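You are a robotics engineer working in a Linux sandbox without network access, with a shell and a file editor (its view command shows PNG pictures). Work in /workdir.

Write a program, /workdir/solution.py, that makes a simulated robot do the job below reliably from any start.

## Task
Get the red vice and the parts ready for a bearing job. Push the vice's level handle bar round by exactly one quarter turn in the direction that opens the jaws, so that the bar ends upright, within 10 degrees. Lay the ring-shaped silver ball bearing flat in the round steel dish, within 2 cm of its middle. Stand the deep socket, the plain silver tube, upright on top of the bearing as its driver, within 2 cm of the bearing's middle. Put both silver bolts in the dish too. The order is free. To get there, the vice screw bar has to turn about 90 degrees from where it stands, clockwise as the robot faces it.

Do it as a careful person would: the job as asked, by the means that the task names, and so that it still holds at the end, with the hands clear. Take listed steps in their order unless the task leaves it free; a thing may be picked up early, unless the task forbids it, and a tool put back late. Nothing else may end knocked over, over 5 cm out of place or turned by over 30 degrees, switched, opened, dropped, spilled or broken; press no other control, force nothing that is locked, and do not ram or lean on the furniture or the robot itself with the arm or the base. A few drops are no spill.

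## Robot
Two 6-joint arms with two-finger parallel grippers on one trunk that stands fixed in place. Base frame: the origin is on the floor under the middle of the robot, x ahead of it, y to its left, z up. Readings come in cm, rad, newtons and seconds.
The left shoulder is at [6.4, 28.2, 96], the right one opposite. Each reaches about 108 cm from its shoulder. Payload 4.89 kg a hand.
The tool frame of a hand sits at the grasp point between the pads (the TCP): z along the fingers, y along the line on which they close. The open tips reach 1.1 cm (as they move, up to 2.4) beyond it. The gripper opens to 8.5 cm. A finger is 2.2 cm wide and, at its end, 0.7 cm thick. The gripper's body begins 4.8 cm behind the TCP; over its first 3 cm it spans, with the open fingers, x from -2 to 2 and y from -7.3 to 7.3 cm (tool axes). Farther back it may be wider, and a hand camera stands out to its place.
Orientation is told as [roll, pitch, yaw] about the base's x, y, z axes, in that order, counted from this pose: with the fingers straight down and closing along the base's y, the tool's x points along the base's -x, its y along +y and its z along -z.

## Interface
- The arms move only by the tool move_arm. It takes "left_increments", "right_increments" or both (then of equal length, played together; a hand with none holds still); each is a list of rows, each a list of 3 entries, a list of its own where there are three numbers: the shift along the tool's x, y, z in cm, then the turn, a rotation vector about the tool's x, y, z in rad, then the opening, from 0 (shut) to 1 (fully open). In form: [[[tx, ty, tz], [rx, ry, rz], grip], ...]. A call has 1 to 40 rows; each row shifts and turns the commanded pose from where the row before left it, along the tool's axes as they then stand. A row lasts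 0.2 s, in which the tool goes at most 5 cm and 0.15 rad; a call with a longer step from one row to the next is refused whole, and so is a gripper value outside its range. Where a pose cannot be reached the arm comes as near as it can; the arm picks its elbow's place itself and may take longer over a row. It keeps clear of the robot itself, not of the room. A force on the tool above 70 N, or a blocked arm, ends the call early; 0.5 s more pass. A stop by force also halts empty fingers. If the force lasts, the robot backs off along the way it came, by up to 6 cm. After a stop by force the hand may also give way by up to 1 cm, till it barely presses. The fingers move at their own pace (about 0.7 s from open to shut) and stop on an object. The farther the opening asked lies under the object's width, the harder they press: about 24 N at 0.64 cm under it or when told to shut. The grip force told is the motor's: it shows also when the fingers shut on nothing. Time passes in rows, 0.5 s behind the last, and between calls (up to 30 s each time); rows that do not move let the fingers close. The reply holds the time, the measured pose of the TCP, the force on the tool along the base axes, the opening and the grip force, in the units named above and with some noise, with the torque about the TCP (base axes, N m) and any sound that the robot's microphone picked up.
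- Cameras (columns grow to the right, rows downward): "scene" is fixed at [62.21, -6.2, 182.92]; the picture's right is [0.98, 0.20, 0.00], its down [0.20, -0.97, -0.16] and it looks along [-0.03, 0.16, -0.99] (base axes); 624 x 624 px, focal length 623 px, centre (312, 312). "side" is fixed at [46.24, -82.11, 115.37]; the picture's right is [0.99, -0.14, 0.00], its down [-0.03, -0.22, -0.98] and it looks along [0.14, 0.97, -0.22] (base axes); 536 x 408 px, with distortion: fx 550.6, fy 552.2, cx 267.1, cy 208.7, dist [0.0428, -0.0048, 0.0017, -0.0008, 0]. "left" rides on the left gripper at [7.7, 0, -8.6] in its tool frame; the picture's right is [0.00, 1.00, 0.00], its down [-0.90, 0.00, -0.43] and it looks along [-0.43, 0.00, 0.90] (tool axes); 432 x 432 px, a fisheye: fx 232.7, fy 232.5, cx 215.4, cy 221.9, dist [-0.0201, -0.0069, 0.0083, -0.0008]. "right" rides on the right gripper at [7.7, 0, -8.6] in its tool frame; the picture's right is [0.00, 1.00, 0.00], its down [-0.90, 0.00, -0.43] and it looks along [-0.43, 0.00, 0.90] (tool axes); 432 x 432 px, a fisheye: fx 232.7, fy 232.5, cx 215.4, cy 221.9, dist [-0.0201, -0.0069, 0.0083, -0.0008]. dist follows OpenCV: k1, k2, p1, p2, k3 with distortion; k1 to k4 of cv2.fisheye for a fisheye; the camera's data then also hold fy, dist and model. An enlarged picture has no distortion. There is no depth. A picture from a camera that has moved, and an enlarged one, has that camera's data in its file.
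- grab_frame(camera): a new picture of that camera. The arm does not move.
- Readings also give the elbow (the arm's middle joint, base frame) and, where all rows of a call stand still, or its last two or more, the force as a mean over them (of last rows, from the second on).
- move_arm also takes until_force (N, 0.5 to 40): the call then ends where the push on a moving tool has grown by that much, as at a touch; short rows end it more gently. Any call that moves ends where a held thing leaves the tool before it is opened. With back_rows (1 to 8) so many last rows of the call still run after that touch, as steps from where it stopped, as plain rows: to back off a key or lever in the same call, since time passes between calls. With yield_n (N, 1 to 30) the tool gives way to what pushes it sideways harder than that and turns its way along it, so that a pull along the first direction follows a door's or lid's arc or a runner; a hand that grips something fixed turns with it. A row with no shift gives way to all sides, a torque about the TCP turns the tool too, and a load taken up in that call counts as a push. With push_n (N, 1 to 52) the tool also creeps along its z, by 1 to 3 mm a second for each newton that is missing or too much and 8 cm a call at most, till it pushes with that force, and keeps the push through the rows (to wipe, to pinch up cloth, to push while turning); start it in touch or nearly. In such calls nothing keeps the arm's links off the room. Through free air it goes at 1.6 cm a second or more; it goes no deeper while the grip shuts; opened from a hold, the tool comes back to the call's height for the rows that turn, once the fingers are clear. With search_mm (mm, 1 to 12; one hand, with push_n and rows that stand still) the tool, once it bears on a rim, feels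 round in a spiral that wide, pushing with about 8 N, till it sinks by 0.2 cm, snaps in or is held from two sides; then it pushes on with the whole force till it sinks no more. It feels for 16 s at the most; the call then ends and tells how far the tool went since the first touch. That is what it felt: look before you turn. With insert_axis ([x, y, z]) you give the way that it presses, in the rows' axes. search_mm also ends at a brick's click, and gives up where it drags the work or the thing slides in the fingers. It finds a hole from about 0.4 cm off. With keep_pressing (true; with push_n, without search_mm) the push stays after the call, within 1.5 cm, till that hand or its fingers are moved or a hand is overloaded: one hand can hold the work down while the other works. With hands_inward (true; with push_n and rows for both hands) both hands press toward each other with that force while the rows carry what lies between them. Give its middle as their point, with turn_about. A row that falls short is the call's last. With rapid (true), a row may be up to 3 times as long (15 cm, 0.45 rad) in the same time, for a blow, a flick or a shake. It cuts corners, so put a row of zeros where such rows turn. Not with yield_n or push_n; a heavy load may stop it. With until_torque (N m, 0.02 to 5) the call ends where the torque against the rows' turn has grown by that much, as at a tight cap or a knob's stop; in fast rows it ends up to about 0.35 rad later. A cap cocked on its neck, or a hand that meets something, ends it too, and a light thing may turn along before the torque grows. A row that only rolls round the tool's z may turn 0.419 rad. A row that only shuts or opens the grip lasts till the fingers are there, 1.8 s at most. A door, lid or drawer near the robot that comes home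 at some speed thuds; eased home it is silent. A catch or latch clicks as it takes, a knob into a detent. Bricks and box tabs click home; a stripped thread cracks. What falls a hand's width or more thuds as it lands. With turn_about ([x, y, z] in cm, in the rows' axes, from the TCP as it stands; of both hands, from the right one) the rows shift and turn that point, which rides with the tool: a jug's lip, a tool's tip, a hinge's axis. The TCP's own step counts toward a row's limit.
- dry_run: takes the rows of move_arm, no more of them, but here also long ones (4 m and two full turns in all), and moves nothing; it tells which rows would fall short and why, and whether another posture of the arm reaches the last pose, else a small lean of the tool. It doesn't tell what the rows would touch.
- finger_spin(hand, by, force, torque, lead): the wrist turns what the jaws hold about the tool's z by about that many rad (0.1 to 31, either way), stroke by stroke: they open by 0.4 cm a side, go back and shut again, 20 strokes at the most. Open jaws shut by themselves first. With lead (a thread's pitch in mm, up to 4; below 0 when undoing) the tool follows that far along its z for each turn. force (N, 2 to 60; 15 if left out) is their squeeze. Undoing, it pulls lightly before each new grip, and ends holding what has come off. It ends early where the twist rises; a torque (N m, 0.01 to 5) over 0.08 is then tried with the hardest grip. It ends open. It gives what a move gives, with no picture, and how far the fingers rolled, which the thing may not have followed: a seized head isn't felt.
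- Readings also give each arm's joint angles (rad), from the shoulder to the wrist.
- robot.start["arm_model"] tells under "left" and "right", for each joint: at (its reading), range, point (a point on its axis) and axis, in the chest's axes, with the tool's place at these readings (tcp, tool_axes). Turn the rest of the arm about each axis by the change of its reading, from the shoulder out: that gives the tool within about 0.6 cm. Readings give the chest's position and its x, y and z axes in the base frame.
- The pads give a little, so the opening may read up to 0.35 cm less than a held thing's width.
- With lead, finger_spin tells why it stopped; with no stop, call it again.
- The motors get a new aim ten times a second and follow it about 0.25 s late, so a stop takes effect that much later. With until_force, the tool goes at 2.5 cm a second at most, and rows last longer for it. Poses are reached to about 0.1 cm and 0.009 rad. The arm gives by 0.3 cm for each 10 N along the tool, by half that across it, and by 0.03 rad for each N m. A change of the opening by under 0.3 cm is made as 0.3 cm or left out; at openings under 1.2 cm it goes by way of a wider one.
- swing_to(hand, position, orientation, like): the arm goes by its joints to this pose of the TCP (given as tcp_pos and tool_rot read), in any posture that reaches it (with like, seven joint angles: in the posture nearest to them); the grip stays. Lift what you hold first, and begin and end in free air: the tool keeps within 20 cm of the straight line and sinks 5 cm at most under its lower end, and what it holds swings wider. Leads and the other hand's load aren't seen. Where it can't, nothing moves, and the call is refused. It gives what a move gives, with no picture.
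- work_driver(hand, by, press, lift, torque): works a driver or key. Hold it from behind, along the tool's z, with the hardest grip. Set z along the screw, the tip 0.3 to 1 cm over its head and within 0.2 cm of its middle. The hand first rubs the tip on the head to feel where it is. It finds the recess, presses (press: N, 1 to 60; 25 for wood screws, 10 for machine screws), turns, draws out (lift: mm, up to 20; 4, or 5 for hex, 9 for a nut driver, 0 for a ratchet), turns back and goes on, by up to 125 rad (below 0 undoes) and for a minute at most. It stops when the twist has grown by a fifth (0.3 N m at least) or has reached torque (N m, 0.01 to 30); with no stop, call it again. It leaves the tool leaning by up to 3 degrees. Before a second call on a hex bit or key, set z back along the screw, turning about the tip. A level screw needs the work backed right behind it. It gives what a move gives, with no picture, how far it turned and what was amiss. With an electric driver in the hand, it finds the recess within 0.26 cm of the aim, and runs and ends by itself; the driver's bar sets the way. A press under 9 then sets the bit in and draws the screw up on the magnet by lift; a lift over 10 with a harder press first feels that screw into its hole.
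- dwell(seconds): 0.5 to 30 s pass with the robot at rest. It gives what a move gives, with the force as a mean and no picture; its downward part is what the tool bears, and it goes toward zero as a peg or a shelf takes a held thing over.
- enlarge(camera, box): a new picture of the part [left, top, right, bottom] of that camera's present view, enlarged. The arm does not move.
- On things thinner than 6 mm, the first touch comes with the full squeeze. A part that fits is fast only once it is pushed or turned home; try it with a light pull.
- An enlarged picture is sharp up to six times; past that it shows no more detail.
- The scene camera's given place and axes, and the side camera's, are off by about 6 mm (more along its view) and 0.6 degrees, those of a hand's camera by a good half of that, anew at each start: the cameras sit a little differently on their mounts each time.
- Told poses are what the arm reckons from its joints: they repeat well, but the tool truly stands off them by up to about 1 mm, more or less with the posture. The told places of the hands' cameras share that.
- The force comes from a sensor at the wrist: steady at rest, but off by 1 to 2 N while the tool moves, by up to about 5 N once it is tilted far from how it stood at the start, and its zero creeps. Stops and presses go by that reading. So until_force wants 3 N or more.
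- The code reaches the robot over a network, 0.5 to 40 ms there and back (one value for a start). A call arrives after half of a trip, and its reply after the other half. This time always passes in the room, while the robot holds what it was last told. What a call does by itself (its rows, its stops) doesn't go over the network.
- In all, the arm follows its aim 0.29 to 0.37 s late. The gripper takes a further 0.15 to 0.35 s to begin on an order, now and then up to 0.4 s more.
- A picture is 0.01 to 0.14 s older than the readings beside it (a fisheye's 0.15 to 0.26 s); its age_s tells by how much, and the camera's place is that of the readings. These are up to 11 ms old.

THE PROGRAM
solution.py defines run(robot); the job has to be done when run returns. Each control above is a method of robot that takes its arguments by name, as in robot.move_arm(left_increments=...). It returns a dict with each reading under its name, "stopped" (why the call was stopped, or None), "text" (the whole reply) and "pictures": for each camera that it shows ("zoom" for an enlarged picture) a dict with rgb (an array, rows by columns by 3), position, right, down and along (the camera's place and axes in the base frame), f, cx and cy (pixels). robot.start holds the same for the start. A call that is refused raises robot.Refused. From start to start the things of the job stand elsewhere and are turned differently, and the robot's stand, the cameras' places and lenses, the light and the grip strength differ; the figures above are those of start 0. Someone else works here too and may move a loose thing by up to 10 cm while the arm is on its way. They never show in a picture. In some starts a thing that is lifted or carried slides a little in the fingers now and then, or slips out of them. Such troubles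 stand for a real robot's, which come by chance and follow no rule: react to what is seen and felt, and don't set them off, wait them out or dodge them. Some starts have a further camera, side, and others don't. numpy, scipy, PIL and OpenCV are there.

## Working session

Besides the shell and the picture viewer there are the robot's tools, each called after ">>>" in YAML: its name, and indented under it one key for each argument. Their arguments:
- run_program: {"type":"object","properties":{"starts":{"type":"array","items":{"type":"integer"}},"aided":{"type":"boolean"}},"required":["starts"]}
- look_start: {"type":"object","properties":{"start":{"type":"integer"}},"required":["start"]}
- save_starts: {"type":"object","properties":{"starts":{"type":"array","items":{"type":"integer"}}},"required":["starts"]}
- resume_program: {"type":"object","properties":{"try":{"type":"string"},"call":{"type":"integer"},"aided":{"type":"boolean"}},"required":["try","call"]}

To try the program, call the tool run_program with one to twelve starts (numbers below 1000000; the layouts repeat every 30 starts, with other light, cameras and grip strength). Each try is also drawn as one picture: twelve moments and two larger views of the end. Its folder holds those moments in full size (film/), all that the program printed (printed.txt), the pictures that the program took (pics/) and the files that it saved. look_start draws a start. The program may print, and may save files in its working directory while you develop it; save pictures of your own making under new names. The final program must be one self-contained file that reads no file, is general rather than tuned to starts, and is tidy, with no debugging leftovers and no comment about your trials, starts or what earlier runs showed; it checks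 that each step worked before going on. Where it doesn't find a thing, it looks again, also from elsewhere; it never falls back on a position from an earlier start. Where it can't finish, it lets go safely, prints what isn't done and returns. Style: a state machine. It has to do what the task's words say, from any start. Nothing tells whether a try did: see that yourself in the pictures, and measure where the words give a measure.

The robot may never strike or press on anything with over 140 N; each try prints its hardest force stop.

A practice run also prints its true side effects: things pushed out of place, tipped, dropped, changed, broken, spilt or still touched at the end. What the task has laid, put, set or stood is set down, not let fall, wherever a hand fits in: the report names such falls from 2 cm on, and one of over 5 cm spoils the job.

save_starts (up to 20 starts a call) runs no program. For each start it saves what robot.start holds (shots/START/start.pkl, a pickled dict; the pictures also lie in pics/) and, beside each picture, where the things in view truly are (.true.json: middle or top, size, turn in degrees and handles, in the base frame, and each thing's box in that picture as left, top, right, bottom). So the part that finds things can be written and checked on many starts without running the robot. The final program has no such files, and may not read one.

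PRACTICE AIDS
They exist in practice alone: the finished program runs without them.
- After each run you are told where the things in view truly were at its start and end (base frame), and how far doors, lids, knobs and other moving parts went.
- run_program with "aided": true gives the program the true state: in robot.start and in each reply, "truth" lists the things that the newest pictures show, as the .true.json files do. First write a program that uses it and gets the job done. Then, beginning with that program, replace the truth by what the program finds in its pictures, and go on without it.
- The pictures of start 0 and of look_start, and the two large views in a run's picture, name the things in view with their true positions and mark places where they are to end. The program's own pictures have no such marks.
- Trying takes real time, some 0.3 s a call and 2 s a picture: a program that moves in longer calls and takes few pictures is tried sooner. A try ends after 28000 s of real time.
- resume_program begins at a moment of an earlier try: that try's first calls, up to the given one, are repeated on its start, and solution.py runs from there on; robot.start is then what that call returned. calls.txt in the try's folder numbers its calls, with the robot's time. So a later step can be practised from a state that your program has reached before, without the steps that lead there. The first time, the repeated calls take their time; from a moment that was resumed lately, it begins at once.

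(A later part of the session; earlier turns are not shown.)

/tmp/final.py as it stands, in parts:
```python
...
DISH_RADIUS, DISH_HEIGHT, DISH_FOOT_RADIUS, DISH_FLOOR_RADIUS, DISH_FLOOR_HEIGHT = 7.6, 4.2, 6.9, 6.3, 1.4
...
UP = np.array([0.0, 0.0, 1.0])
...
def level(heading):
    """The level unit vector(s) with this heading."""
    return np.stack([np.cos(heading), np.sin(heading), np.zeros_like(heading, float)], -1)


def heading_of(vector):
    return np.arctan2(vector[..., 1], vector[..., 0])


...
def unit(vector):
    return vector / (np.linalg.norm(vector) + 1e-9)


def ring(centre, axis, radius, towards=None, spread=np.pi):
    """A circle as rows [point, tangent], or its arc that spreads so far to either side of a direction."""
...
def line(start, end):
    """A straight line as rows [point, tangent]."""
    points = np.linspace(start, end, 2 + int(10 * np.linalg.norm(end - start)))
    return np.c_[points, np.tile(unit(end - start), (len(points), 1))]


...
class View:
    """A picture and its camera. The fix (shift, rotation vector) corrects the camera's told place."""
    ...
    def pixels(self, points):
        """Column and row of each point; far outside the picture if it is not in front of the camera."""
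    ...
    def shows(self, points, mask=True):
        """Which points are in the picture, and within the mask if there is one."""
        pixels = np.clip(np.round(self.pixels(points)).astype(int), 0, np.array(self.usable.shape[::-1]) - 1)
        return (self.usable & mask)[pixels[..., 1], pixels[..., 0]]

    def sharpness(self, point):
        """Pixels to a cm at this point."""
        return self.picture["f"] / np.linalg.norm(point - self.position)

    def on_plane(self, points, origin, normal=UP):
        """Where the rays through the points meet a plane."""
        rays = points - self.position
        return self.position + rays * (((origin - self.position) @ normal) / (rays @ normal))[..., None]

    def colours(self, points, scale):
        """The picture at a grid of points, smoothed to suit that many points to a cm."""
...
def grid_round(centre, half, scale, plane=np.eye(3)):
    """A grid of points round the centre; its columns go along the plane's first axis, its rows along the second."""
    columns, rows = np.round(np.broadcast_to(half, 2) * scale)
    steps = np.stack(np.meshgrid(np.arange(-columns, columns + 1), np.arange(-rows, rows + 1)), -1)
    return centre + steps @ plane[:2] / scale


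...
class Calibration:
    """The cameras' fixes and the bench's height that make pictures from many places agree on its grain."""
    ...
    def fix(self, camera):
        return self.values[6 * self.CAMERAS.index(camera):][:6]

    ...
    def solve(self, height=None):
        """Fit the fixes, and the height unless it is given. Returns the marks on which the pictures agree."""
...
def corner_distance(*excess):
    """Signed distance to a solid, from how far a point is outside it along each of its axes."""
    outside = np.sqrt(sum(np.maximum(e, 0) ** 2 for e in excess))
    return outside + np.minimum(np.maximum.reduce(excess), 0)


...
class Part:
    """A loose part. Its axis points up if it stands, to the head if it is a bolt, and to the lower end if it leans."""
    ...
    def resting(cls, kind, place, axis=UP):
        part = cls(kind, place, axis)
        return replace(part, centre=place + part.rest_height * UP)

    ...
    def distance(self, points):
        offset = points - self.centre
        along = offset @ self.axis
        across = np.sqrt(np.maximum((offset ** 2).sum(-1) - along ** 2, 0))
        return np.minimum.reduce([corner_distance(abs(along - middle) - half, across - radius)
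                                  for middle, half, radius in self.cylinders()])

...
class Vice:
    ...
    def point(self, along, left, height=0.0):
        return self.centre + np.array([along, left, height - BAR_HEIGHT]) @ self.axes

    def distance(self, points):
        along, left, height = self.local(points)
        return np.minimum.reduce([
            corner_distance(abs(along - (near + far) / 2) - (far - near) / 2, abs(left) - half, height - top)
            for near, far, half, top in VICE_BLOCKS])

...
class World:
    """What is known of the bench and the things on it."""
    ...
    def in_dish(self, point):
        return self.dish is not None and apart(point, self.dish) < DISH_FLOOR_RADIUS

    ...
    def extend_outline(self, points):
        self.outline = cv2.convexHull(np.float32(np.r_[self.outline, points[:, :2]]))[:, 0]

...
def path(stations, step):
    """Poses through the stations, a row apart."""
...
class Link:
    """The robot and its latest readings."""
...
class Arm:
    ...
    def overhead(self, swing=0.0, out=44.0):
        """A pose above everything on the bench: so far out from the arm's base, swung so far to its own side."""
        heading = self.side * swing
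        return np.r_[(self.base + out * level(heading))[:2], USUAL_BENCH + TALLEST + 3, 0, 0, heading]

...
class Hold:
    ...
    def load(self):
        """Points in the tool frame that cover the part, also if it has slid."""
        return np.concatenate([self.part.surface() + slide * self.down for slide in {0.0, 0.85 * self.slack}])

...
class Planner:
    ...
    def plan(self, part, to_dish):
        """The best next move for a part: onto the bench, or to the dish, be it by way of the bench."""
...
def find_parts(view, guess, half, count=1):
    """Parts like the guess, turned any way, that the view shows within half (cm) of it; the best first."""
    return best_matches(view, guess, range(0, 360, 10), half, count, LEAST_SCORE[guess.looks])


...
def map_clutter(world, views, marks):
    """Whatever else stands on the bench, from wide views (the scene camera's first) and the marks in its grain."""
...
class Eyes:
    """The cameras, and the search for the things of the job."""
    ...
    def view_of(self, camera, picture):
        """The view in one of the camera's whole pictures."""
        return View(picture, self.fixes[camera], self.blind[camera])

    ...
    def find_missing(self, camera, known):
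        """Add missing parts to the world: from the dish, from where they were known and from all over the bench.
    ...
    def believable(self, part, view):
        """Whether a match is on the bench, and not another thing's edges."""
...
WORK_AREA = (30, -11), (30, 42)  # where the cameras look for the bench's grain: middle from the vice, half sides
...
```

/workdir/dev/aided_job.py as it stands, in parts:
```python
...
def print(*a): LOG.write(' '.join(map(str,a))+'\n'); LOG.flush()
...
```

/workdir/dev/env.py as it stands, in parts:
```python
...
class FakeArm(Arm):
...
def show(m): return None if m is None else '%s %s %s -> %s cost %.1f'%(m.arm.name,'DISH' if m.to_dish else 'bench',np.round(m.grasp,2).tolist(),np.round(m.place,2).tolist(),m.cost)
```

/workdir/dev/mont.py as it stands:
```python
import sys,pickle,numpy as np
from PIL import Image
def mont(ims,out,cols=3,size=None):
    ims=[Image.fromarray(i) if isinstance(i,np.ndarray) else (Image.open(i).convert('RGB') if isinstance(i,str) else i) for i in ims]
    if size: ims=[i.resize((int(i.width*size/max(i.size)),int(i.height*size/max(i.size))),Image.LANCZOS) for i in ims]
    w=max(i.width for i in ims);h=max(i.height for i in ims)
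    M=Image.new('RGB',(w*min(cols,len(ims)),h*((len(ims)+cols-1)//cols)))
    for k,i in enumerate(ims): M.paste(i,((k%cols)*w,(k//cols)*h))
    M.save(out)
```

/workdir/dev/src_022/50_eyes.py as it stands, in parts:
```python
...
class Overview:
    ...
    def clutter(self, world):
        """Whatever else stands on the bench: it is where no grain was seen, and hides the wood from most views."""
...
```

```bash
cd /workdir && ls runs/033_start324/pics | sed -n '9,14p'; cat runs/033_start324/pics/$(ls runs/033_start324/pics | sed -n 9p); python - <<'E'
import glob,json,re
calls={int(l.split()[0]):(float(l.split()[1]),l.split()[3]) for l in open('runs/033_start324/calls.txt') if l[0].isdigit()}
fs=sorted(glob.glob('runs/033_start324/pics/*.json'))
print(len(fs),fs[-1],len([c for c in calls.values() if c[1]!='move_arm']))
print(set(c[1] for c in calls.values()))
print([(k,v) for k,v in calls.items() if v[1]=='dwell'])
E
ls runs/033_start324/film
```

```text
001_scene.json
001_scene.png
002_zoom.json
002_zoom.png
006_scene.json
006_scene.png
{"position": [27.11, -1.27, 187.89], "right": [0.0382, -0.9993, 0.0], "down": [-0.947, -0.0362, -0.3193], "along": [0.3191, 0.0122, -0.9477], "f": 696.4, "cx": 312.0, "cy": 312.0, "age_s": 0.025}675 runs/033_start324/pics/966_zoom.json 674
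{'enlarge', 'grab_frame', 'move_arm', 'dwell'}
[(104, (226.6, 'dwell')), (199, (432.1, 'dwell')), (392, (705.5, 'dwell'))]
00_0s.png
01_41s.png
02_84s.png
03_140s.png
04_220s.png
05_369s.png
06_509s.png
07_742s.png
08_869s.png
09_1070s.png
10_1251s.png
11_1483s.png
```

>>> save_starts:
  starts: [324]

```text
shots/324: start.pkl, pics/000_scene.true.json, pics/000_right.true.json, pics/000_left.true.json, pics/000_side.true.json
```

```bash
cd /workdir && sed -n '75,215p' runs/033_start324/calls.txt | awk '{printf "%s:%s%s ", $1,$2,substr($4,1,1)}'; echo; python - <<'E'
import glob,json,re
fs=sorted(glob.glob('runs/033_start324/pics/*.json'))
for f in fs[4:150]:
    j=json.load(open(f))
    if abs(j['position'][2]-187.89)>1: print(f.split('/')[-1],j['position'],j['along'])
E
python - <<'E'
import cv2,numpy as np
a=[cv2.imread('/workdir/runs/033_start324/film/'+f) for f in ('04_220s.png','05_369s.png')]
print(a[0].shape); cv2.imwrite('/workdir/dev/t324.png',np.hstack(a))
E
```

```text
75:157.2m 76:162.2m 77:162.2e 78:164.1m 79:168.1m 80:170.1m 81:172.2m 82:174.2m 83:179.2m 84:179.2e 85:179.5e 86:180.6e 87:181.3e 88:182.2e 89:183.2e 90:183.9e 91:185.1e 92:186.3e 93:187.7e 94:189.1e 95:190.4e 96:207.8m 97:214.0m 98:214.1e 99:215.9m 100:219.8m 101:221.6m 102:223.4m 103:225.1m 104:226.6d 105:228.1m 106:230.1m 107:235.9m 108:235.9e 109:236.2e 110:237.3e 111:238.2e 112:239.0e 113:240.0e 114:251.0m 115:256.8m 116:256.8e 117:258.7m 118:260.9m 119:263.0m 120:268.0m 121:268.0e 122:268.4e 123:269.5e 124:270.6e 125:271.3e 126:272.0e 127:283.2m 128:289.2m 129:289.2e 130:291.0m 131:293.2m 132:295.3m 133:301.0m 134:301.0e 135:301.3e 136:302.4e 137:303.4e 138:303.9e 139:304.8e 140:315.8m 141:321.5m 142:321.5e 143:323.3m 144:326.2m 145:328.2m 146:333.8m 147:333.8e 148:334.1e 149:335.0e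 150:336.0e 151:336.9e 152:337.8e 153:349.9m 154:355.8m 155:355.8e 156:357.8m 157:359.8m 158:361.8m 159:366.9m 160:366.9e 161:367.1e 162:368.2e 163:369.2e 164:370.1e 165:370.9e 166:371.7e 167:373.0e 168:374.3e 169:375.4e 170:376.8e 171:378.1e 172:379.5e 173:380.9e 174:382.3e 175:383.6e 176:384.9e 177:386.4e 178:387.7e 179:389.1e 180:390.4e 181:395.4m 182:399.9m 183:399.9e 184:400.4e 185:400.7e 186:401.2e 187:401.8e 188:402.8e 189:403.2e 190:403.7e 191:412.1m 192:416.8m 193:416.8e 194:418.5m 195:422.3m 196:424.2m 197:426.0m 198:430.6m 199:432.1d 200:433.5m 201:435.6m 202:440.6m 203:440.6e 204:440.9e 205:441.9e 206:442.6e 207:443.4e 208:444.3e 209:445.3e 210:446.4e 211:447.6e 212:449.0e 213:450.4e 214:451.6e 215:453.2e 
009_left.json [56.18, 27.0, 119.11] [0.7479, -0.0045, -0.6638]
012_left.json [76.67, 24.27, 118.95] [0.1001, -0.5898, -0.8013]
015_left.json [74.79, 2.28, 115.88] [0.1363, 0.7999, -0.5845]
017_left.json [60.2, 43.0, 121.98] [0.7483, -0.0017, -0.6634]
022_right.json [56.17, -25.19, 119.07] [0.7472, -0.0022, -0.6646]
025_right.json [76.09, -22.78, 119.02] [0.0997, 0.5968, -0.7962]
028_right.json [74.72, -0.45, 115.95] [0.1436, -0.8018, -0.5802]
030_right.json [60.16, -41.21, 122.14] [0.7482, -0.0048, -0.6635]
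070_zoom.json [33.38, 11.79, 93.0] [0.9747, 0.0036, -0.2236]
082_zoom.json [33.4, 12.0, 93.06] [0.9738, -0.0051, -0.2273]
095_zoom.json [86.28, -21.44, 98.42] [0.0967, 0.4175, -0.9036]
120_zoom.json [75.55, -16.09, 94.72] [0.4202, -0.6552, -0.6279]
141_zoom.json [91.15, -5.05, 95.59] [0.3837, -0.623, -0.6816]
156_zoom.json [95.33, -18.76, 100.91] [0.1476, 0.1544, -0.9769]
171_zoom.json [90.58, -3.47, 92.74] [0.4313, -0.7666, -0.4758]
185_zoom.json [91.13, -4.95, 92.68] [0.4284, -0.7666, -0.4783]
215_zoom.json [75.97, 30.49, 103.94] [0.5936, -0.099, -0.7986]
216_zoom.json [75.97, 30.49, 103.94] [0.5936, -0.0989, -0.7986]
217_zoom.json [75.97, 30.49, 103.94] [0.5936, -0.0989, -0.7986]
218_zoom.json [75.97, 30.49, 103.94] [0.5936, -0.0989, -0.7986]
219_zoom.json [75.97, 30.49, 103.94] [0.5936, -0.0989, -0.7986]
220_zoom.json [75.97, 30.49, 103.94] [0.5936, -0.0989, -0.7986]
221_zoom.json [75.97, 30.49, 103.94] [0.5936, -0.0989, -0.7986]
222_zoom.json [75.97, 30.49, 103.94] [0.5936, -0.0989, -0.7986]
226_zoom.json [74.1, -14.08, 95.38] [0.4854, -0.521, -0.7022]
261_zoom.json [75.97, 30.42, 103.92] [0.5928, -0.095, -0.7998]
262_zoom.json [75.97, 30.42, 103.91] [0.5927, -0.095, -0.7999]
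263_zoom.json [75.97, 30.42, 103.91] [0.5927, -0.095, -0.7999]
264_zoom.json [75.97, 30.42, 103.91] [0.5927, -0.095, -0.7999]
265_zoom.json [75.97, 30.42, 103.91] [0.5927, -0.095, -0.7999]
266_zoom.json [75.97, 30.42, 103.91] [0.5927, -0.095, -0.7999]
267_zoom.json [75.97, 30.42, 103.91] [0.5927, -0.095, -0.7999]
268_zoom.json [75.97, 30.42, 103.91] [0.5927, -0.095, -0.7999]
269_zoom.json [75.97, 30.42, 103.91] [0.5927, -0.095, -0.7999]
273_zoom.json [82.09, 17.99, 99.15] [0.3416, -0.0987, -0.9346]
279_zoom.json [83.68, 23.0, 98.32] [0.3807, -0.0309, -0.9242]
281_zoom.json [84.07, 24.4, 98.09] [0.389, -0.0143, -0.9211]
(400, 640, 3)
```

View /workdir/dev/t324.png

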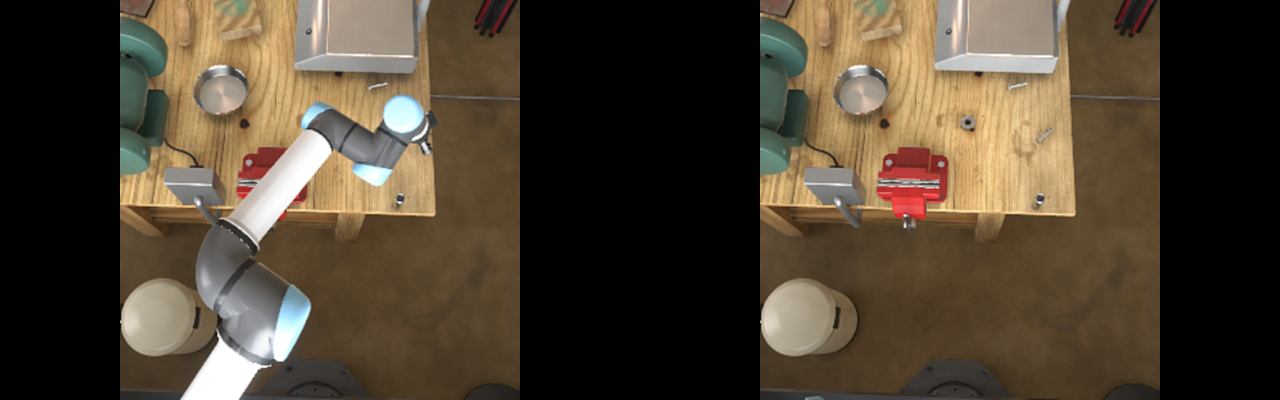

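```bash
cd /workdir && python - <<'E'
import json,glob
for f in glob.glob('shots/324/pics/*.true.json'):
    for t in json.load(open(f)):
        if 'scale' in t['name']: print(f[-20:],t)
E
grep -h -o '"name": "shop scale"[^}]*}' shots/*/pics/*.true.json | sed 's/"box.*//' | sort | uniq -c | sort -rn | head -8; cat dev/lib.py; ls runs/033_start324/pics | sed -n '9,80p' | grep png | tr '\n' ' '; cat runs/033_start324/pics/033_zoom.json
```

```text
     20 "name": "shop scale", "centre": [50.5, -45.0, 101.0], "size": [32.0, 36.0, 42.0], "yaw": 90.0, "tilt": 0, "foot_top_z": [80.0, 122.0], 
      4 "name": "shop scale", "centre": [78.1, -84.5, 101.0], "size": [32.0, 36.0, 42.0], "yaw": 135.0, "tilt": 0, "foot_top_z": [80.0, 122.0], 
import sys,glob,pickle,time,json,os
sys.path.insert(0,'dev')
from mont import mont
def load(*mods):
    g={}
    for m in mods:
        f=glob.glob(f'src/{m}_*.py')[0]; exec(compile(open(f).read(),f,'exec'),g)
    return g
import numpy as np
KIND={'bolt':'bolt','deep socket':'socket','ball bearing race':'bearing','steel parts dish':'dish'}
def logs(pat,g):
    for d in sorted(sum([glob.glob('runs/'+p) for p in pat.split(',')],[])):
        if not os.path.exists(d+'/fix.pkl'): continue
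        fix=pickle.load(open(d+'/fix.pkl','rb')); L=pickle.load(open(d+'/log.pkl','rb'))
        for i,l in enumerate(L):
            p=np.array(l['pic']['position']); r=l['read']
            if r is None: continue
            cam='scene' if p[2]>150 else min(('left','right'),key=lambda h:np.linalg.norm(p-r[h+'_tcp_pos']))
            if cam!='scene' and np.linalg.norm(p-r[cam+'_tcp_pos'])>13: cam='side'
            l['cam']=cam; l['i']=i; l['run']=d[5:]
            if cam!='side': l['view']=g['View'](l['pic'],fix[cam])
            l['things']=[dict(t,kind=KIND[t['name']]) for t in l['truth'] or [] if t['name'] in KIND]
        yield d[5:],[l for l in L if 'view' in l],fix
001_scene.png 002_zoom.png 006_scene.png 009_left.png 012_left.png 015_left.png 017_left.png 022_right.png 025_right.png 028_right.png 030_right.png 033_zoom.png 034_zoom.png 035_zoom.png 036_zoom.png 037_zoom.png 038_zoom.png 039_scene.png 040_zoom.png 041_scene.png 042_zoom.png 043_zoom.png 044_zoom.png 045_zoom.png 046_zoom.png 048_zoom.png 049_zoom.png 050_zoom.png 052_zoom.png 053_zoom.png 063_scene.png 064_zoom.png 065_zoom.png 070_zoom.png 082_zoom.png 085_zoom.png {"position": [27.11, -1.27, 187.89], "right": [0.0382, -0.9993, 0.0], "down": [-0.947, -0.0362, -0.3193], "along": [0.3191, 0.0122, -0.9477], "f": 2414.1, "cx": -173.3, "cy": 445.5, "age_s": 0.046}Traceback (most recent call last):
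  File "<stdin>", line 4, in <module>
TypeError: string indices must be integers, not 'str'
```

```bash
cd /workdir && cat > dev/t324.py <<'E'
import sys; sys.path.insert(0,'dev')
from env import *
D='runs/033_start324/pics/'
def pic(n):
    f=glob.glob(D+'%03d_*.json'%n)[0]; p=json.load(open(f)); p['rgb']=cv2.imread(f[:-4]+'png')[...,::-1].copy()
    for k in('position','right','down','along'): p[k]=np.array(p[k])
    return p
class R: start=pickle.load(open('shots/324/start.pkl','rb'))
link=Link(R); arms=[FakeArm(link,'left'),FakeArm(link,'right')]; w=World(); eyes=Eyes(R,arms,w)
w.vice=Vice(np.array([55,12,84.6]),0.)
shots=[('scene',pic(6))]+[('left',pic(n)) for n in(9,12,15,17)]+[('right',pic(n)) for n in(22,25,28,30)]
cal=Calibration(shots[1:]+[('scene',pic(n)) for n in range(33,39)],w.vice.point(*WORK_AREA[0]),WORK_AREA[1],w.vice.axes)
marks=cal.solve(None); eyes.fixes={c:cal.fix(c) for c in Calibration.CAMERAS}; w.bench=cal.height; w.extend_outline(marks); w.dish=np.array([91.6,27.7,w.bench])
os.makedirs('runs/033x_start324',exist_ok=True)
pickle.dump(dict(marks=marks,shots=shots,fixes=eyes.fixes,bench=w.bench,vice=(w.vice.centre,0.),dish=w.dish),open('runs/033x_start324/world.pkl','wb'))
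open('runs/033x_start324/log.txt','w').write('map_bench dish [91.6,27.7,80]\n')
print(w.bench,len(marks))
views=[eyes.view_of(*s) for s in shots]; w.clutter=map_clutter(w,views,marks)
S=10; g=grid_round(np.array([98,-8,w.bench]),(22,30),S)
im=(views[0].colours(g,S)).astype(np.uint8).copy()
for z,col in ((3,(255,255,255)),(8,(255,0,0)),(12,(0,255,255)),(20,(0,255,0))):
    m=(w.clutter.distance(g+z*UP)<0.01).astype(np.uint8)
    cv2.drawContours(im,cv2.findContours(m,cv2.RETR_LIST,cv2.CHAIN_APPROX_NONE)[0],-1,col,1)
for p in ((marks-g[0,0])*S).astype(int): cv2.circle(im,(int(p[0]),int(p[1])),1,(0,0,255),-1)
for x in range(80,121,5): cv2.putText(im,str(x),(int((x-g[0,0,0])*S)-8,12),0,.4,(255,255,0)); cv2.line(im,(int((x-g[0,0,0])*S),14),(int((x-g[0,0,0])*S),24),(255,255,0))
for y in range(-35,21,5): cv2.putText(im,str(y),(0,int((y-g[0,0,1])*S)+4),0,.4,(255,255,0))
o=[cv2.resize(pic(n)['rgb'],(300,300)) for n in(141,156,171,185)]
o=np.vstack([np.hstack(o[:2]),np.hstack(o[2:])])
cv2.imwrite('dev/t324.png',np.hstack([im[:600],o])[...,::-1])
E
python dev/t324.py; python - <<'E'
import json,glob
for f in glob.glob('/workdir/shots/324/pics/*.true.json'):
    j=json.load(open(f)); T=j if isinstance(j,list) else [v for v in j.values() if isinstance(v,list)][0]
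    for t in T:
        if 'scale' in t['name']: print(f[-20:],t)
E
grep -h -o '"name": "shop scale[^}]*}' shots/*/pics/*.true.json | sed 's/"box.*//' | sort | uniq -c | sort -rn | head -8
```

```text
80.2703696009107 5061
     20 "name": "shop scale", "centre": [50.5, -45.0, 101.0], "size": [32.0, 36.0, 42.0], "yaw": 90.0, "tilt": 0, "foot_top_z": [80.0, 122.0], 
     12 "name": "shop scale tare button", "centre": [64.9, -39.0, 86.4], "handles": [[64.9, -39.0, 86.6]], "moves": "slides", "axis": [-0.51, 0.0, -0.86], "now": -0.0, "shut_open": [0.0, 0.2], 
      8 "name": "shop scale tare button", "centre": [64.9, -39.0, 86.4], "handles": [[64.9, -39.0, 86.6]], "moves": "slides", "axis": [-0.51, 0.0, -0.86], "now": -0.0, "shut_open": [0.0, 0.2]}
      4 "name": "shop scale", "centre": [78.1, -84.5, 101.0], "size": [32.0, 36.0, 42.0], "yaw": 135.0, "tilt": 0, "foot_top_z": [80.0, 122.0], 
      2 "name": "shop scale tare button", "centre": [84.0, -70.1, 86.4], "handles": [[84.1, -70.1, 86.6]], "moves": "slides", "axis": [-0.36, -0.36, -0.86], "now": -0.0, "shut_open": [0.0, 0.2]}
      2 "name": "shop scale tare button", "centre": [84.0, -70.1, 86.4], "handles": [[84.1, -70.1, 86.6]], "moves": "slides", "axis": [-0.36, -0.36, -0.86], "now": -0.0, "shut_open": [0.0, 0.2], 
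```

View /workdir/dev/t324.png

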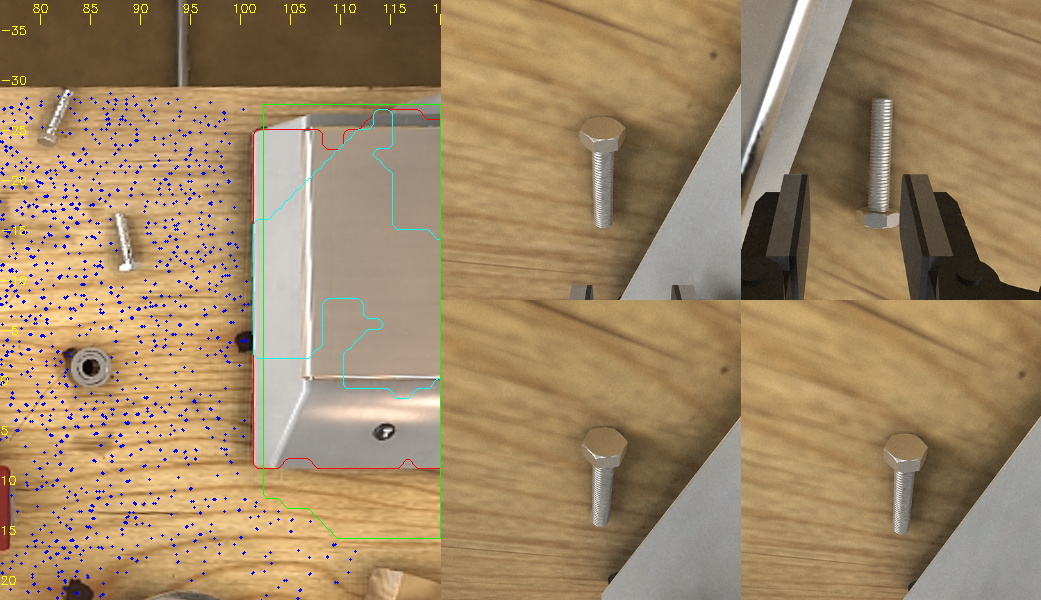

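```bash
cd /workdir && cat > solution.py <<'E'
def run(robot):
    print(robot.start["text"][:1500]); print(list(robot.start))
    for camera in ("side", "scene", "left", "right"):
        robot.grab_frame(camera=camera)
E
```

```text
(no output)
```

>>> resume_program:
  try: "033_start324"
  call: 118
  aided: true

```text
start 324: the program ran to its end; ended at 261 s after 4 calls; force stops 0; side effects: scale is still touched; bolt was let fall 4 cm into its place; picture: runs/035_start324/film.png
truly, at the start (base frame, cm): vice screw bar middle [55.0, 12.0, 84.6], turned to 0.0 degrees (shut 0.0, open 200.0); ball bearing race middle [84.3, -1.2, 80.6], turned -66.0 degrees; steel parts dish middle [91.6, 27.7, 82.1], turned 159.0 degrees; deep socket middle [61.9, -19.2, 83.0], turned 0.0 degrees; bolt middle [81.2, -26.0, 80.9], turned -65.0 degrees; bolt middle [87.9, -13.6, 80.9], turned -100.0 degrees; bench grinder plug middle [64.9, 29.5, 88.5], turned 90.0 degrees; vice jaw middle [62.5, 12.0, 87.0], slid to 0.0 (shut 0.0, open 8.0); bench grinder cord middle [71.3, 33.9, 81.2]; bench grinder wheels middle [83.0, 50.0, 92.5], turned to 0.0 degrees (shut 0.0, open 180.0)
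truly, at the end (base frame, cm): vice screw bar middle [54.8, 12.0, 84.6], turned to 89.5 degrees (shut 0.0, open 200.0); ball bearing race middle [84.3, -1.2, 80.6], turned -66.0 degrees; steel parts dish middle [91.6, 27.7, 82.1], turned 159.0 degrees; deep socket middle [61.9, -19.2, 83.0], turned 0.0 degrees; bolt middle [81.3, -22.0, 80.6], turned -48.0 degrees; bolt middle [96.4, -14.5, 80.9], turned -71.0 degrees; shop scale middle [115.0, -9.5, 101.0], turned 180.0 degrees; shop scale tare button middle [109.0, 4.8, 86.4], slid to -0.0 (shut 0.0, open 0.2); vice jaw middle [62.3, 12.0, 87.0], slid to 0.15 (shut 0.0, open 8.0); bench grinder plug middle [64.9, 29.5, 88.5], turned 90.0 degrees
truly, parts that move: vice screw bar turns from 0 (shut) to 200 (open) degrees: 0 at the start, 0 to 89.5 on the way, 89.5 at the end; vice jaw slides from 0 (shut) to 80 (open) mm: 0 at the start, 0 to 1.5 on the way, 1.5 at the end; bench grinder wheels turns from 0 (shut) to 180 (open) degrees: 0 at the start, 0 to 0 on the way, 0 at the end; shop scale tare button slides from 0 (shut) to 2 (open) mm: -0 at the start, -0 to -0 on the way, -0 at the end
time_s: 260.9
left_tcp_pos: [49.97, 42.13, 125.79]
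left_tool_rot: [-0.002, -0.002, -0.002]
left_force: [0.6, -0.4, 0.0]
left_torque: [0.06, 0.09, -0.01]
left_width: 0.0
left_finger_force: 19.1
left_joint angles: [-0.314, -0.129, 0.0, 1.393, 1.264, 1.569, -0.314]
left_elbow: [1.01, 39.6, 138.08]
right_tcp_pos: [95.8, -13.94, 87.64]
right_tool_rot: [0.213, -0.349, -1.271]
right_force: [-1.4, 0.9, 1.0]
right_torque: [-0.03, -0.02, 0.03]
right_width: 2.69
right_finger_force: 0.0
right_joint angles: [0.243, 1.201, 0.0, 0.469, 1.918, 1.899, 1.435]
right_elbow: [44.31, -31.79, 111.4]
right joints allow a turn about the tool's z of: [1.571, -4.363]
chest position: [0.01, 0.0, 95.98]
chest axes: [[1.0, 0.0, 0.0], [0.0, 1.0, 0.0], [0.0, 0.0, 1.0]]
stopped in row 8 (right hand): the force on the tool changed by as much as was asked; the commanded pose now lies on the row's line, as far along as the tool got
['stopped', 'text', 'time_s', 'left_tcp_pos', 'left_tool_rot', 'left_force', 'left_torque', 'left_width', 'left_finger_force', 'left_joint angles', 'left_elbow', 'right_tcp_pos', 'right_tool_rot', 'right_force', 'right_torque', 'right_width', 'right_finger_force', 'right_joint angles', 'right_elbow', "right joints allow a turn about the tool's z of", 'chest position', 'chest axes', 'stopped in row 8 (right hand)', 'truth', 'pictures', 'arm_model']
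```

```bash
cd /workdir && cp dev/solution_033.py solution.py && ls runs/035_start324/pics | tail -12; python - <<'E'
import cv2,glob,numpy as np
d='/workdir/runs/035_start324/pics/'
def last(c): return cv2.imread(sorted(glob.glob(d+'*_%s.png'%c))[-1])
a=[last(c) for c in('side','right')]
a[0]=cv2.resize(a[0],None,fx=1.4,fy=1.4); h=a[0].shape[0]; a[1]=cv2.resize(a[1],(h,h))
cv2.imwrite('/workdir/dev/t324.png',np.hstack(a))
E
```

```text
146_side.json
146_side.png
147_scene.json
147_scene.png
148_left.json
148_left.png
149_right.json
149_right.png
```

View /workdir/dev/t324.png

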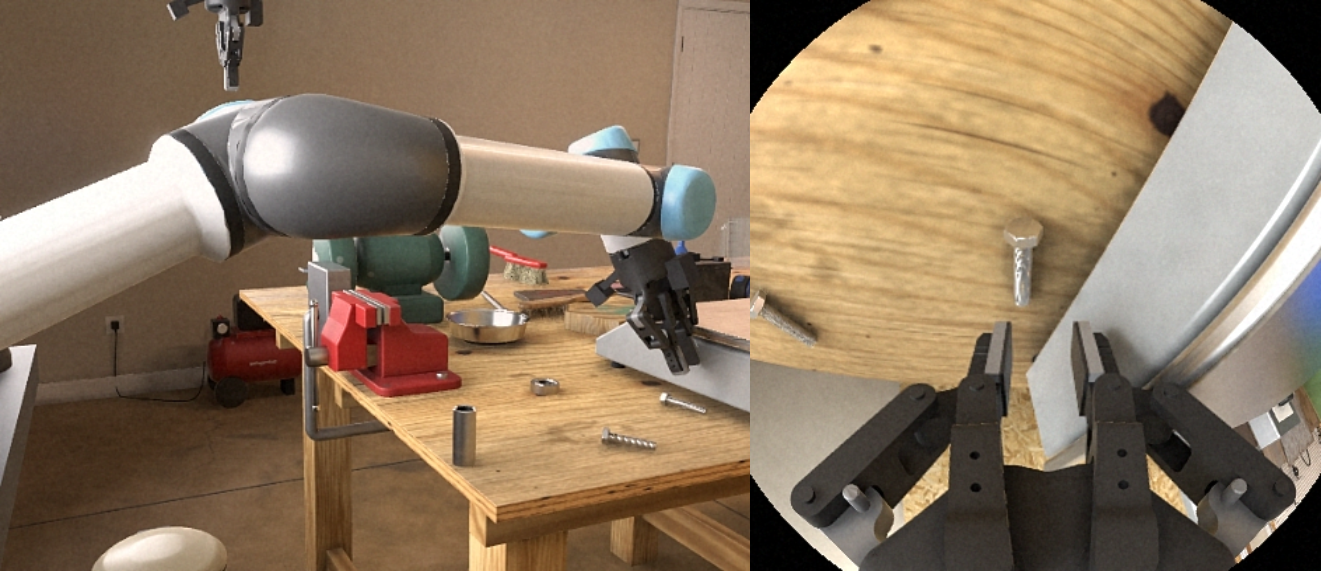

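```bash
cd /workdir && cat > solution.py <<'E'
def run(robot):
    print(robot.start["time_s"])
E
```

```text
(no output)
```

>>> resume_program:
  try: "033_start324"
  call: 159

```text
start 324: the program ran to its end; ended at 367 s after 0 calls; force stops 0; side effects: bolt was let fall 4 cm into its place; picture: runs/036_start324/film.png
truly, at the start (base frame, cm): vice screw bar middle [55.0, 12.0, 84.6], turned to 0.0 degrees (shut 0.0, open 200.0); ball bearing race middle [84.3, -1.2, 80.6], turned -66.0 degrees; steel parts dish middle [91.6, 27.7, 82.1], turned 159.0 degrees; deep socket middle [61.9, -19.2, 83.0], turned 0.0 degrees; bolt middle [81.2, -26.0, 80.9], turned -65.0 degrees; bolt middle [87.9, -13.6, 80.9], turned -100.0 degrees; bench grinder plug middle [64.9, 29.5, 88.5], turned 90.0 degrees; vice jaw middle [62.5, 12.0, 87.0], slid to 0.0 (shut 0.0, open 8.0); bench grinder cord middle [71.3, 33.9, 81.2]; bench grinder wheels middle [83.0, 50.0, 92.5], turned to 0.0 degrees (shut 0.0, open 180.0)
truly, at the end (base frame, cm): vice screw bar middle [54.8, 12.0, 84.6], turned to 89.5 degrees (shut 0.0, open 200.0); ball bearing race middle [84.3, -1.2, 80.6], turned -66.0 degrees; steel parts dish middle [91.6, 27.7, 82.1], turned 159.0 degrees; deep socket middle [61.9, -19.2, 83.0], turned 0.0 degrees; bolt middle [81.3, -22.0, 80.6], turned -48.0 degrees; bolt middle [96.4, -14.5, 80.9], turned -71.0 degrees; bench grinder plug middle [64.9, 29.5, 88.5], turned 90.0 degrees
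truly, parts that move: vice screw bar turns from 0 (shut) to 200 (open) degrees: 0 at the start, 0 to 89.5 on the way, 89.5 at the end; vice jaw slides from 0 (shut) to 80 (open) mm: 0 at the start, 0 to 1.5 on the way, 1.5 at the end; bench grinder wheels turns from 0 (shut) to 180 (open) degrees: 0 at the start, 0 to 0 on the way, 0 at the end; shop scale tare button slides from 0 (shut) to 2 (open) mm: -0 at the start, -0 to -0 on the way, -0 at the end
366.9
```

```bash
cd /workdir && cp dev/solution_033.py solution.py
```

```text
(no output)
```

```bash
cd /workdir && python - <<'E'
import glob,json,re
calls=[(int(l.split()[0]),float(l.split()[1]),l.split()[3]) for l in open('runs/033_start324/calls.txt') if l[0].isdigit()]
fs=sorted(glob.glob('runs/033_start324/pics/*.json'))[4:]
k=0; out=[]; prev=0; lastpos=None
for n,t,name in calls:
    if name in('enlarge','grab_frame'):
        j=json.load(open(fs[k])); k+=1
        pos='S' if j['position'][2]>180 else '(%.0f %.0f %.0f)'%tuple(j['position'])
        if pos!=lastpos and n>190: out.append(('\n%d:'%n if pos=='S' else '')+pos)
        lastpos=pos
    else:
        if n>190: out.append('%s%.1f'%('D'*(name=='dwell'),t-prev))
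        lastpos=None
    prev=t
print(' '.join(out))
E
```

```text
8.4 4.7 (74 -14 95) 1.7 3.8 1.9 1.8 4.6 D1.5 1.4 2.1 5.0 
203:S 4.1 4.2 (76 30 104) 6.0 2.7 (82 18 99) 1.8 4.0 2.0 1.9 2.0 (84 23 98) 1.6 (84 24 98) 2.9 (86 31 97) 1.5 2.0 3.8 1.9 2.4 5.0 
254:S 4.7 4.2 (76 30 104) 6.9 1.4 2.9 (56 27 119) 5.6 (76 24 119) 7.1 (74 2 116) 4.8 (60 43 122) 4.5 2.6 2.9 (56 -25 119) 6.5 1.8 6.7 6.6 
353:S 4.3 4.2 (76 30 104) 4.1 3.4 (78 3 98) 1.3 3.8 2.1 1.8 1.7 D1.5 1.4 2.0 5.1 
396:S 4.9 4.3 (76 31 104) 12.7 3.1 (72 8 100) 5.6 
431:S 4.9 4.2 (76 30 104) 7.8 6.4 (87 10 97) 7.3 
466:S 3.1 4.2 (76 30 104) 3.9 3.1 (79 7 98) 1.2 3.9 1.8 1.8 4.3 (88 21 96) 1.4 2.1 3.5 1.9 2.4 5.0 
512:S 4.3 4.3 (76 31 104) 6.0 1.4 2.9 (56 27 119) (55 27 119) 5.5 (76 24 119) 7.0 (74 2 116) 5.0 (59 43 122) 4.5 1.5 2.8 (55 -25 119) 16.5 1.8 6.5 6.4 
606:S 4.1 4.2 (76 30 104) 4.8 4.6 (57 -14 100) 1.3 4.0 2.1 2.0 7.2 (86 33 100) 1.5 1.2 8.6 1.9 1.9 2.4 4.6 
652:S 4.4 4.2 (76 31 104) 6.1 1.4 2.8 (56 27 119) 5.5 (76 24 119) 7.0 (74 2 116) 4.5 (59 43 122) 4.5 1.4 2.9 (55 -25 119) 33.0 2.0 4.7 (84 28 103) 1.3 4.0 1.8 2.0 3.7 1.2 1.3 8.6 1.8 1.9 2.4 5.0 
756:S 3.7 4.3 (76 30 104) 6.7 1.4 2.9 (56 27 119) 5.7 (76 24 119) 6.7 (74 2 116) 5.0 (59 43 122) 3.2 4.2 (77 14 100) 1.3 3.8 2.1 2.0 3.7 (85 30 101) 1.4 1.3 8.6 1.6 1.8 2.5 4.6 
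859:S
```

```bash
cd /workdir && cat > solution.py <<'E'
def run(robot):
    print("\n".join(l for l in robot.start["text"].split("\n") if not l.startswith(("right", "chest"))))
    for camera in ("side", "left"):
        robot.grab_frame(camera=camera)
E
```

```text
(no output)
```

>>> resume_program:
  try: "033_start324"
  call: 351

```text
start 324: the program ran to its end; ended at 643 s after 2 calls; force stops 0; side effects: bolt on the floor; parts dish was pushed out of place; bolt was dropped, not set down; picture: runs/037_start324/film.png
truly, at the start (base frame, cm): vice screw bar middle [55.0, 12.0, 84.6], turned to 0.0 degrees (shut 0.0, open 200.0); ball bearing race middle [84.3, -1.2, 80.6], turned -66.0 degrees; steel parts dish middle [91.6, 27.7, 82.1], turned 159.0 degrees; deep socket middle [61.9, -19.2, 83.0], turned 0.0 degrees; bolt middle [81.2, -26.0, 80.9], turned -65.0 degrees; bolt middle [87.9, -13.6, 80.9], turned -100.0 degrees; bench grinder plug middle [64.9, 29.5, 88.5], turned 90.0 degrees; vice jaw middle [62.5, 12.0, 87.0], slid to 0.0 (shut 0.0, open 8.0); bench grinder cord middle [71.3, 33.9, 81.2]; bench grinder wheels middle [83.0, 50.0, 92.5], turned to 0.0 degrees (shut 0.0, open 180.0)
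truly, at the end (base frame, cm): vice screw bar middle [54.8, 12.0, 84.6], turned to 89.5 degrees (shut 0.0, open 200.0); ball bearing race middle [84.3, -1.2, 80.6], turned -66.0 degrees; steel parts dish middle [98.1, 39.5, 82.8], turned 138.0 degrees; deep socket middle [61.9, -19.2, 83.0], turned 0.0 degrees; bolt middle [59.7, 36.4, 0.7], turned 69.0 degrees; bolt middle [96.4, -14.5, 80.9], turned -71.0 degrees; bench grinder plug middle [64.9, 29.5, 88.5], turned 90.0 degrees; bench grinder cord middle [71.3, 33.9, 81.2]; vice jaw middle [62.3, 12.0, 87.0], slid to 0.15 (shut 0.0, open 8.0); bench grinder wheels middle [83.0, 50.0, 92.5], turned to 0.0 degrees (shut 0.0, open 180.0)
truly, parts that move: vice screw bar turns from 0 (shut) to 200 (open) degrees: 0 at the start, 0 to 89.5 on the way, 89.5 at the end; vice jaw slides from 0 (shut) to 80 (open) mm: 0 at the start, 0 to 1.5 on the way, 1.5 at the end; bench grinder wheels turns from 0 (shut) to 180 (open) degrees: 0 at the start, 0 to 0 on the way, 0 at the end; shop scale tare button slides from 0 (shut) to 2 (open) mm: -0 at the start, -0 to -0 on the way, -0 at the end
time_s: 642.5
left_tcp_pos: [66.84, 29.05, 91.06]
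left_tool_rot: [-0.042, -0.53, 2.658]
left_force: [6.6, -3.1, 2.6]
left_mean force: [6.18, -2.32, 1.53]
left_torque: [0.01, 0.2, 0.29]
left_width: 7.03
left_finger_force: 1.8
left_joint angles: [0.086, 0.675, 0.0, 1.222, 1.417, 1.806, 2.791]
left_elbow: [32.41, 38.99, 129.18]
left joints allow a turn about the tool's z of: [5.76, -0.175]
```

```bash
cd /workdir && cp dev/solution_033.py solution.py && python - <<'E'
import cv2,glob,numpy as np
d=sorted(glob.glob('/workdir/runs/*_start324'))[-1]+'/pics/'; print(d)
def last(c): return cv2.imread(sorted(glob.glob(d+'*_%s.png'%c))[-1])
a=[last(c) for c in('side','left')]
a[0]=cv2.resize(a[0],None,fx=1.4,fy=1.4); h=a[0].shape[0]; a[1]=cv2.resize(a[1],(h,h))
cv2.imwrite('/workdir/dev/t324.png',np.hstack(a))
E
```

```text
/workdir/runs/037_start324/pics/
```

View /workdir/dev/t324.png

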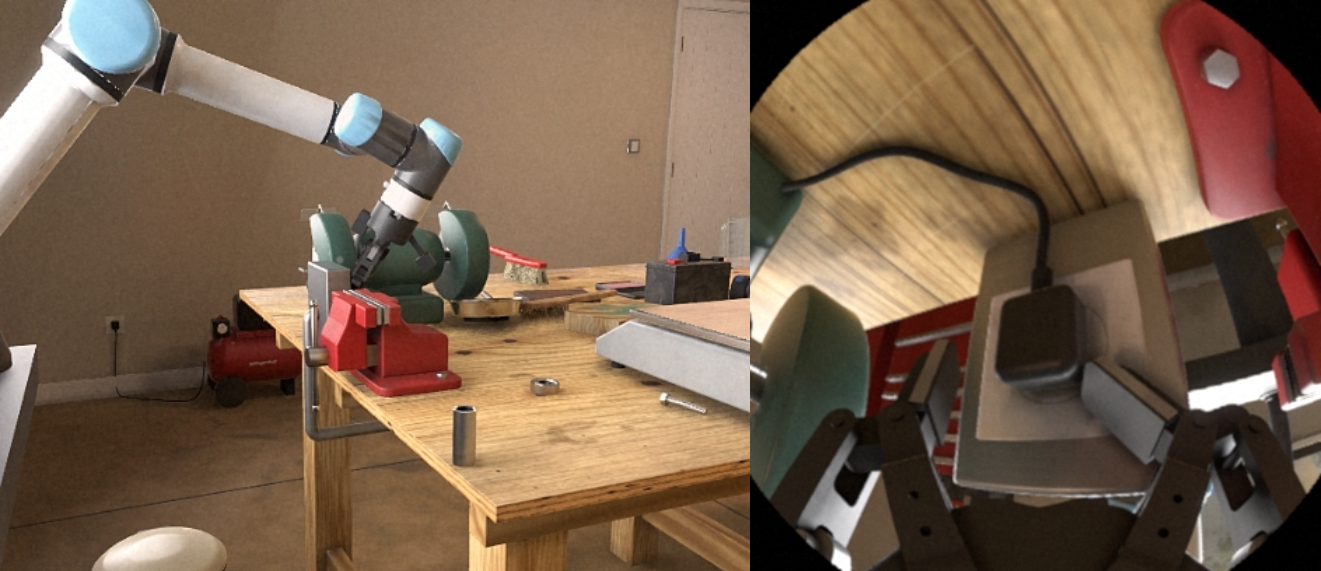

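```bash
cd /workdir && cat > dev/t324b.py <<'E'
exec(open('dev/t324.py').read().split('S=10;')[0])
marks=cal.solve(80.0); eyes.fixes={c:cal.fix(c) for c in Calibration.CAMERAS}; w.bench=80.0; w.dish[2]=80; w.extend_outline(marks)
calls=[(int(l.split()[0]),float(l.split()[1]),l.split()[3]) for l in open('runs/033_start324/calls.txt') if l[0].isdigit()]
fs=sorted(glob.glob(D+'*.json'))[4:]; P={}
for (n,t,name),f in zip([c for c in calls if c[2] in('enlarge','grab_frame')],fs): P[n]=int(f.split('/')[-1][:3])
def truescale(p):
    q=p-np.array([115,-9.5,80]); return corner_distance(abs(q[...,0])-16,abs(q[...,1])-18,q[...,2]-8.5)
for n in range(330,350):
    if n not in P: continue
    p=pic(P[n])
    if p['position'][1]>0: continue
    v=View(p,eyes.fixes['right'])
    ray=np.array([(216-p['cx'])/p['f'],(216-p['cy'])/p['f'],1])@v.axes
    c=v.on_plane(v.position+ray,np.array([0,0,80.]))
    out=find_parts(v,Part.resting('bolt',c,level(0)),9,4)
    print(n,c.round(0),[(m.centre[:2].round(1).tolist(),round(np.degrees(heading_of(m.axis))),round(float(m.score),2),eyes.believable(m,v)) for m in out],flush=True)
E
python dev/t324b.py
```

```text
80.2703696009107 5061
340 [83. -1. 80.] []
341 [ 58. -18.  80.] []
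342 [79. -9. 80.] []
343 [79.  5. 80.] []
344 [59. -6. 80.] []
345 [54.  5. 80.] [([60.1, 9.5], -3, 0.29, False)]
346 [ 80. -23.  80.] []
347 [ 61. -23.  80.] []
348 [54.  5. 80.] [([60.1, 9.7], -7, 0.3, False)]
```

```bash
cd /workdir && cat > dev/t324c.py <<'E'
exec(open('dev/t324b.py').read().split('for n in range(330')[0])
lo,hi=map(int,sys.argv[1:3])
groups=[]
for n in range(lo,hi):
    if n in P:
        p=pic(P[n])
        if not groups or np.linalg.norm(groups[-1][0]['position']-p['position'])>3: groups.append([])
        groups[-1].append(p)
w.extend_outline(ring(w.dish,UP,DISH_FLOOR_RADIUS))
eyes.mistakes=[Part.resting('bolt',np.array([96.4,-14.5,80]),level(0))]
known=[Part.resting('bearing',np.array([84.3,-1.2,80])),Part.resting('socket',np.array([61.9,-19.2,80]))]
def D_(m): return (m.looks,m.centre.round(1).tolist(),round(np.degrees(heading_of(m.axis))),round(float(m.score),2))
for g in groups:
    cam='scene' if g[0]['position'][2]>180 else 'left' if g[0]['position'][1]>0 else 'right'
    views=[View(p,eyes.fixes[cam]) for p in g]
    def zoom(camera,centre,radius,normal=UP):
        c=[(abs(v.pixels(centre)-np.array(v.rgb.shape[1::-1])/2).max()/max(v.rgb.shape),i) for i,v in enumerate(views) if v.shows(centre) and abs(np.log(v.sharpness(centre)*2*radius/max(v.rgb.shape)))<.6]
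        return views[min(c)[1]] if c and min(c)[0]<.3 else None
    eyes.zoom=zoom; eyes.faces=lambda c,p:unit(views[0].position-p)[2]>.65
    for a in arms: a.park=a.overhead()
    eyes.find_missing(cam,known); print(cam,g[0]['position'].round(0),len(g),[D_(m) for m in w.parts],flush=True)
pl=Planner(w,arms)
for m in w.parts:
    if m.kind=='bolt' and not w.in_dish(m.centre): print(D_(m),show(pl.plan(m,True)))
E
python dev/t324c.py 254 350
```

```text
80.2703696009107 5061
scene [ 27.  -1. 188.] 20 [('bolt', [93.6, 30.7, 82.2], 147, 0.46), ('bearing', [84.4, -1.3, 80.6], 0, 0.75), ('socket', [61.9, -19.3, 83.0], 0, 0.76)]
left [ 76.  30. 104.] 8 [('bolt', [93.6, 30.7, 82.2], 147, 0.46), ('bearing', [84.4, -1.3, 80.6], 0, 0.75), ('socket', [61.9, -19.3, 83.0], 0, 0.76), ('bolt', [108.3, 11.1, 80.8], 140, 0.32)]
left [ 56.  27. 119.] 11 [('bolt', [93.6, 30.7, 82.2], 147, 0.46), ('bearing', [84.4, -1.3, 80.6], 0, 0.75), ('socket', [61.9, -19.3, 83.0], 0, 0.76), ('bolt', [108.3, 11.1, 80.8], 140, 0.32)]
left [ 76.  24. 119.] 15 [('bolt', [93.6, 30.7, 82.2], 147, 0.46), ('bearing', [84.4, -1.3, 80.6], 0, 0.75), ('socket', [61.9, -19.3, 83.0], 0, 0.76), ('bolt', [108.3, 11.1, 80.8], 140, 0.32)]
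left [ 74.   2. 116.] 12 [('bolt', [93.6, 30.7, 82.2], 147, 0.46), ('bearing', [84.4, -1.3, 80.6], 0, 0.75), ('socket', [61.9, -19.3, 83.0], 0, 0.76), ('bolt', [108.3, 11.1, 80.8], 140, 0.32)]
left [ 60.  43. 122.] 9 [('bolt', [93.6, 30.7, 82.2], 147, 0.46), ('bearing', [84.4, -1.3, 80.6], 0, 0.75), ('socket', [61.9, -19.3, 83.0], 0, 0.76), ('bolt', [108.3, 11.1, 80.8], 140, 0.32)]
right [ 56. -25. 119.] 9 [('bolt', [93.6, 30.7, 82.2], 147, 0.46), ('bearing', [84.4, -1.3, 80.6], 0, 0.75), ('socket', [61.9, -19.3, 83.0], 0, 0.76), ('bolt', [108.3, 11.1, 80.8], 140, 0.32)]
('bolt', [108.3, 11.1, 80.8], 140, 0.32) None
```

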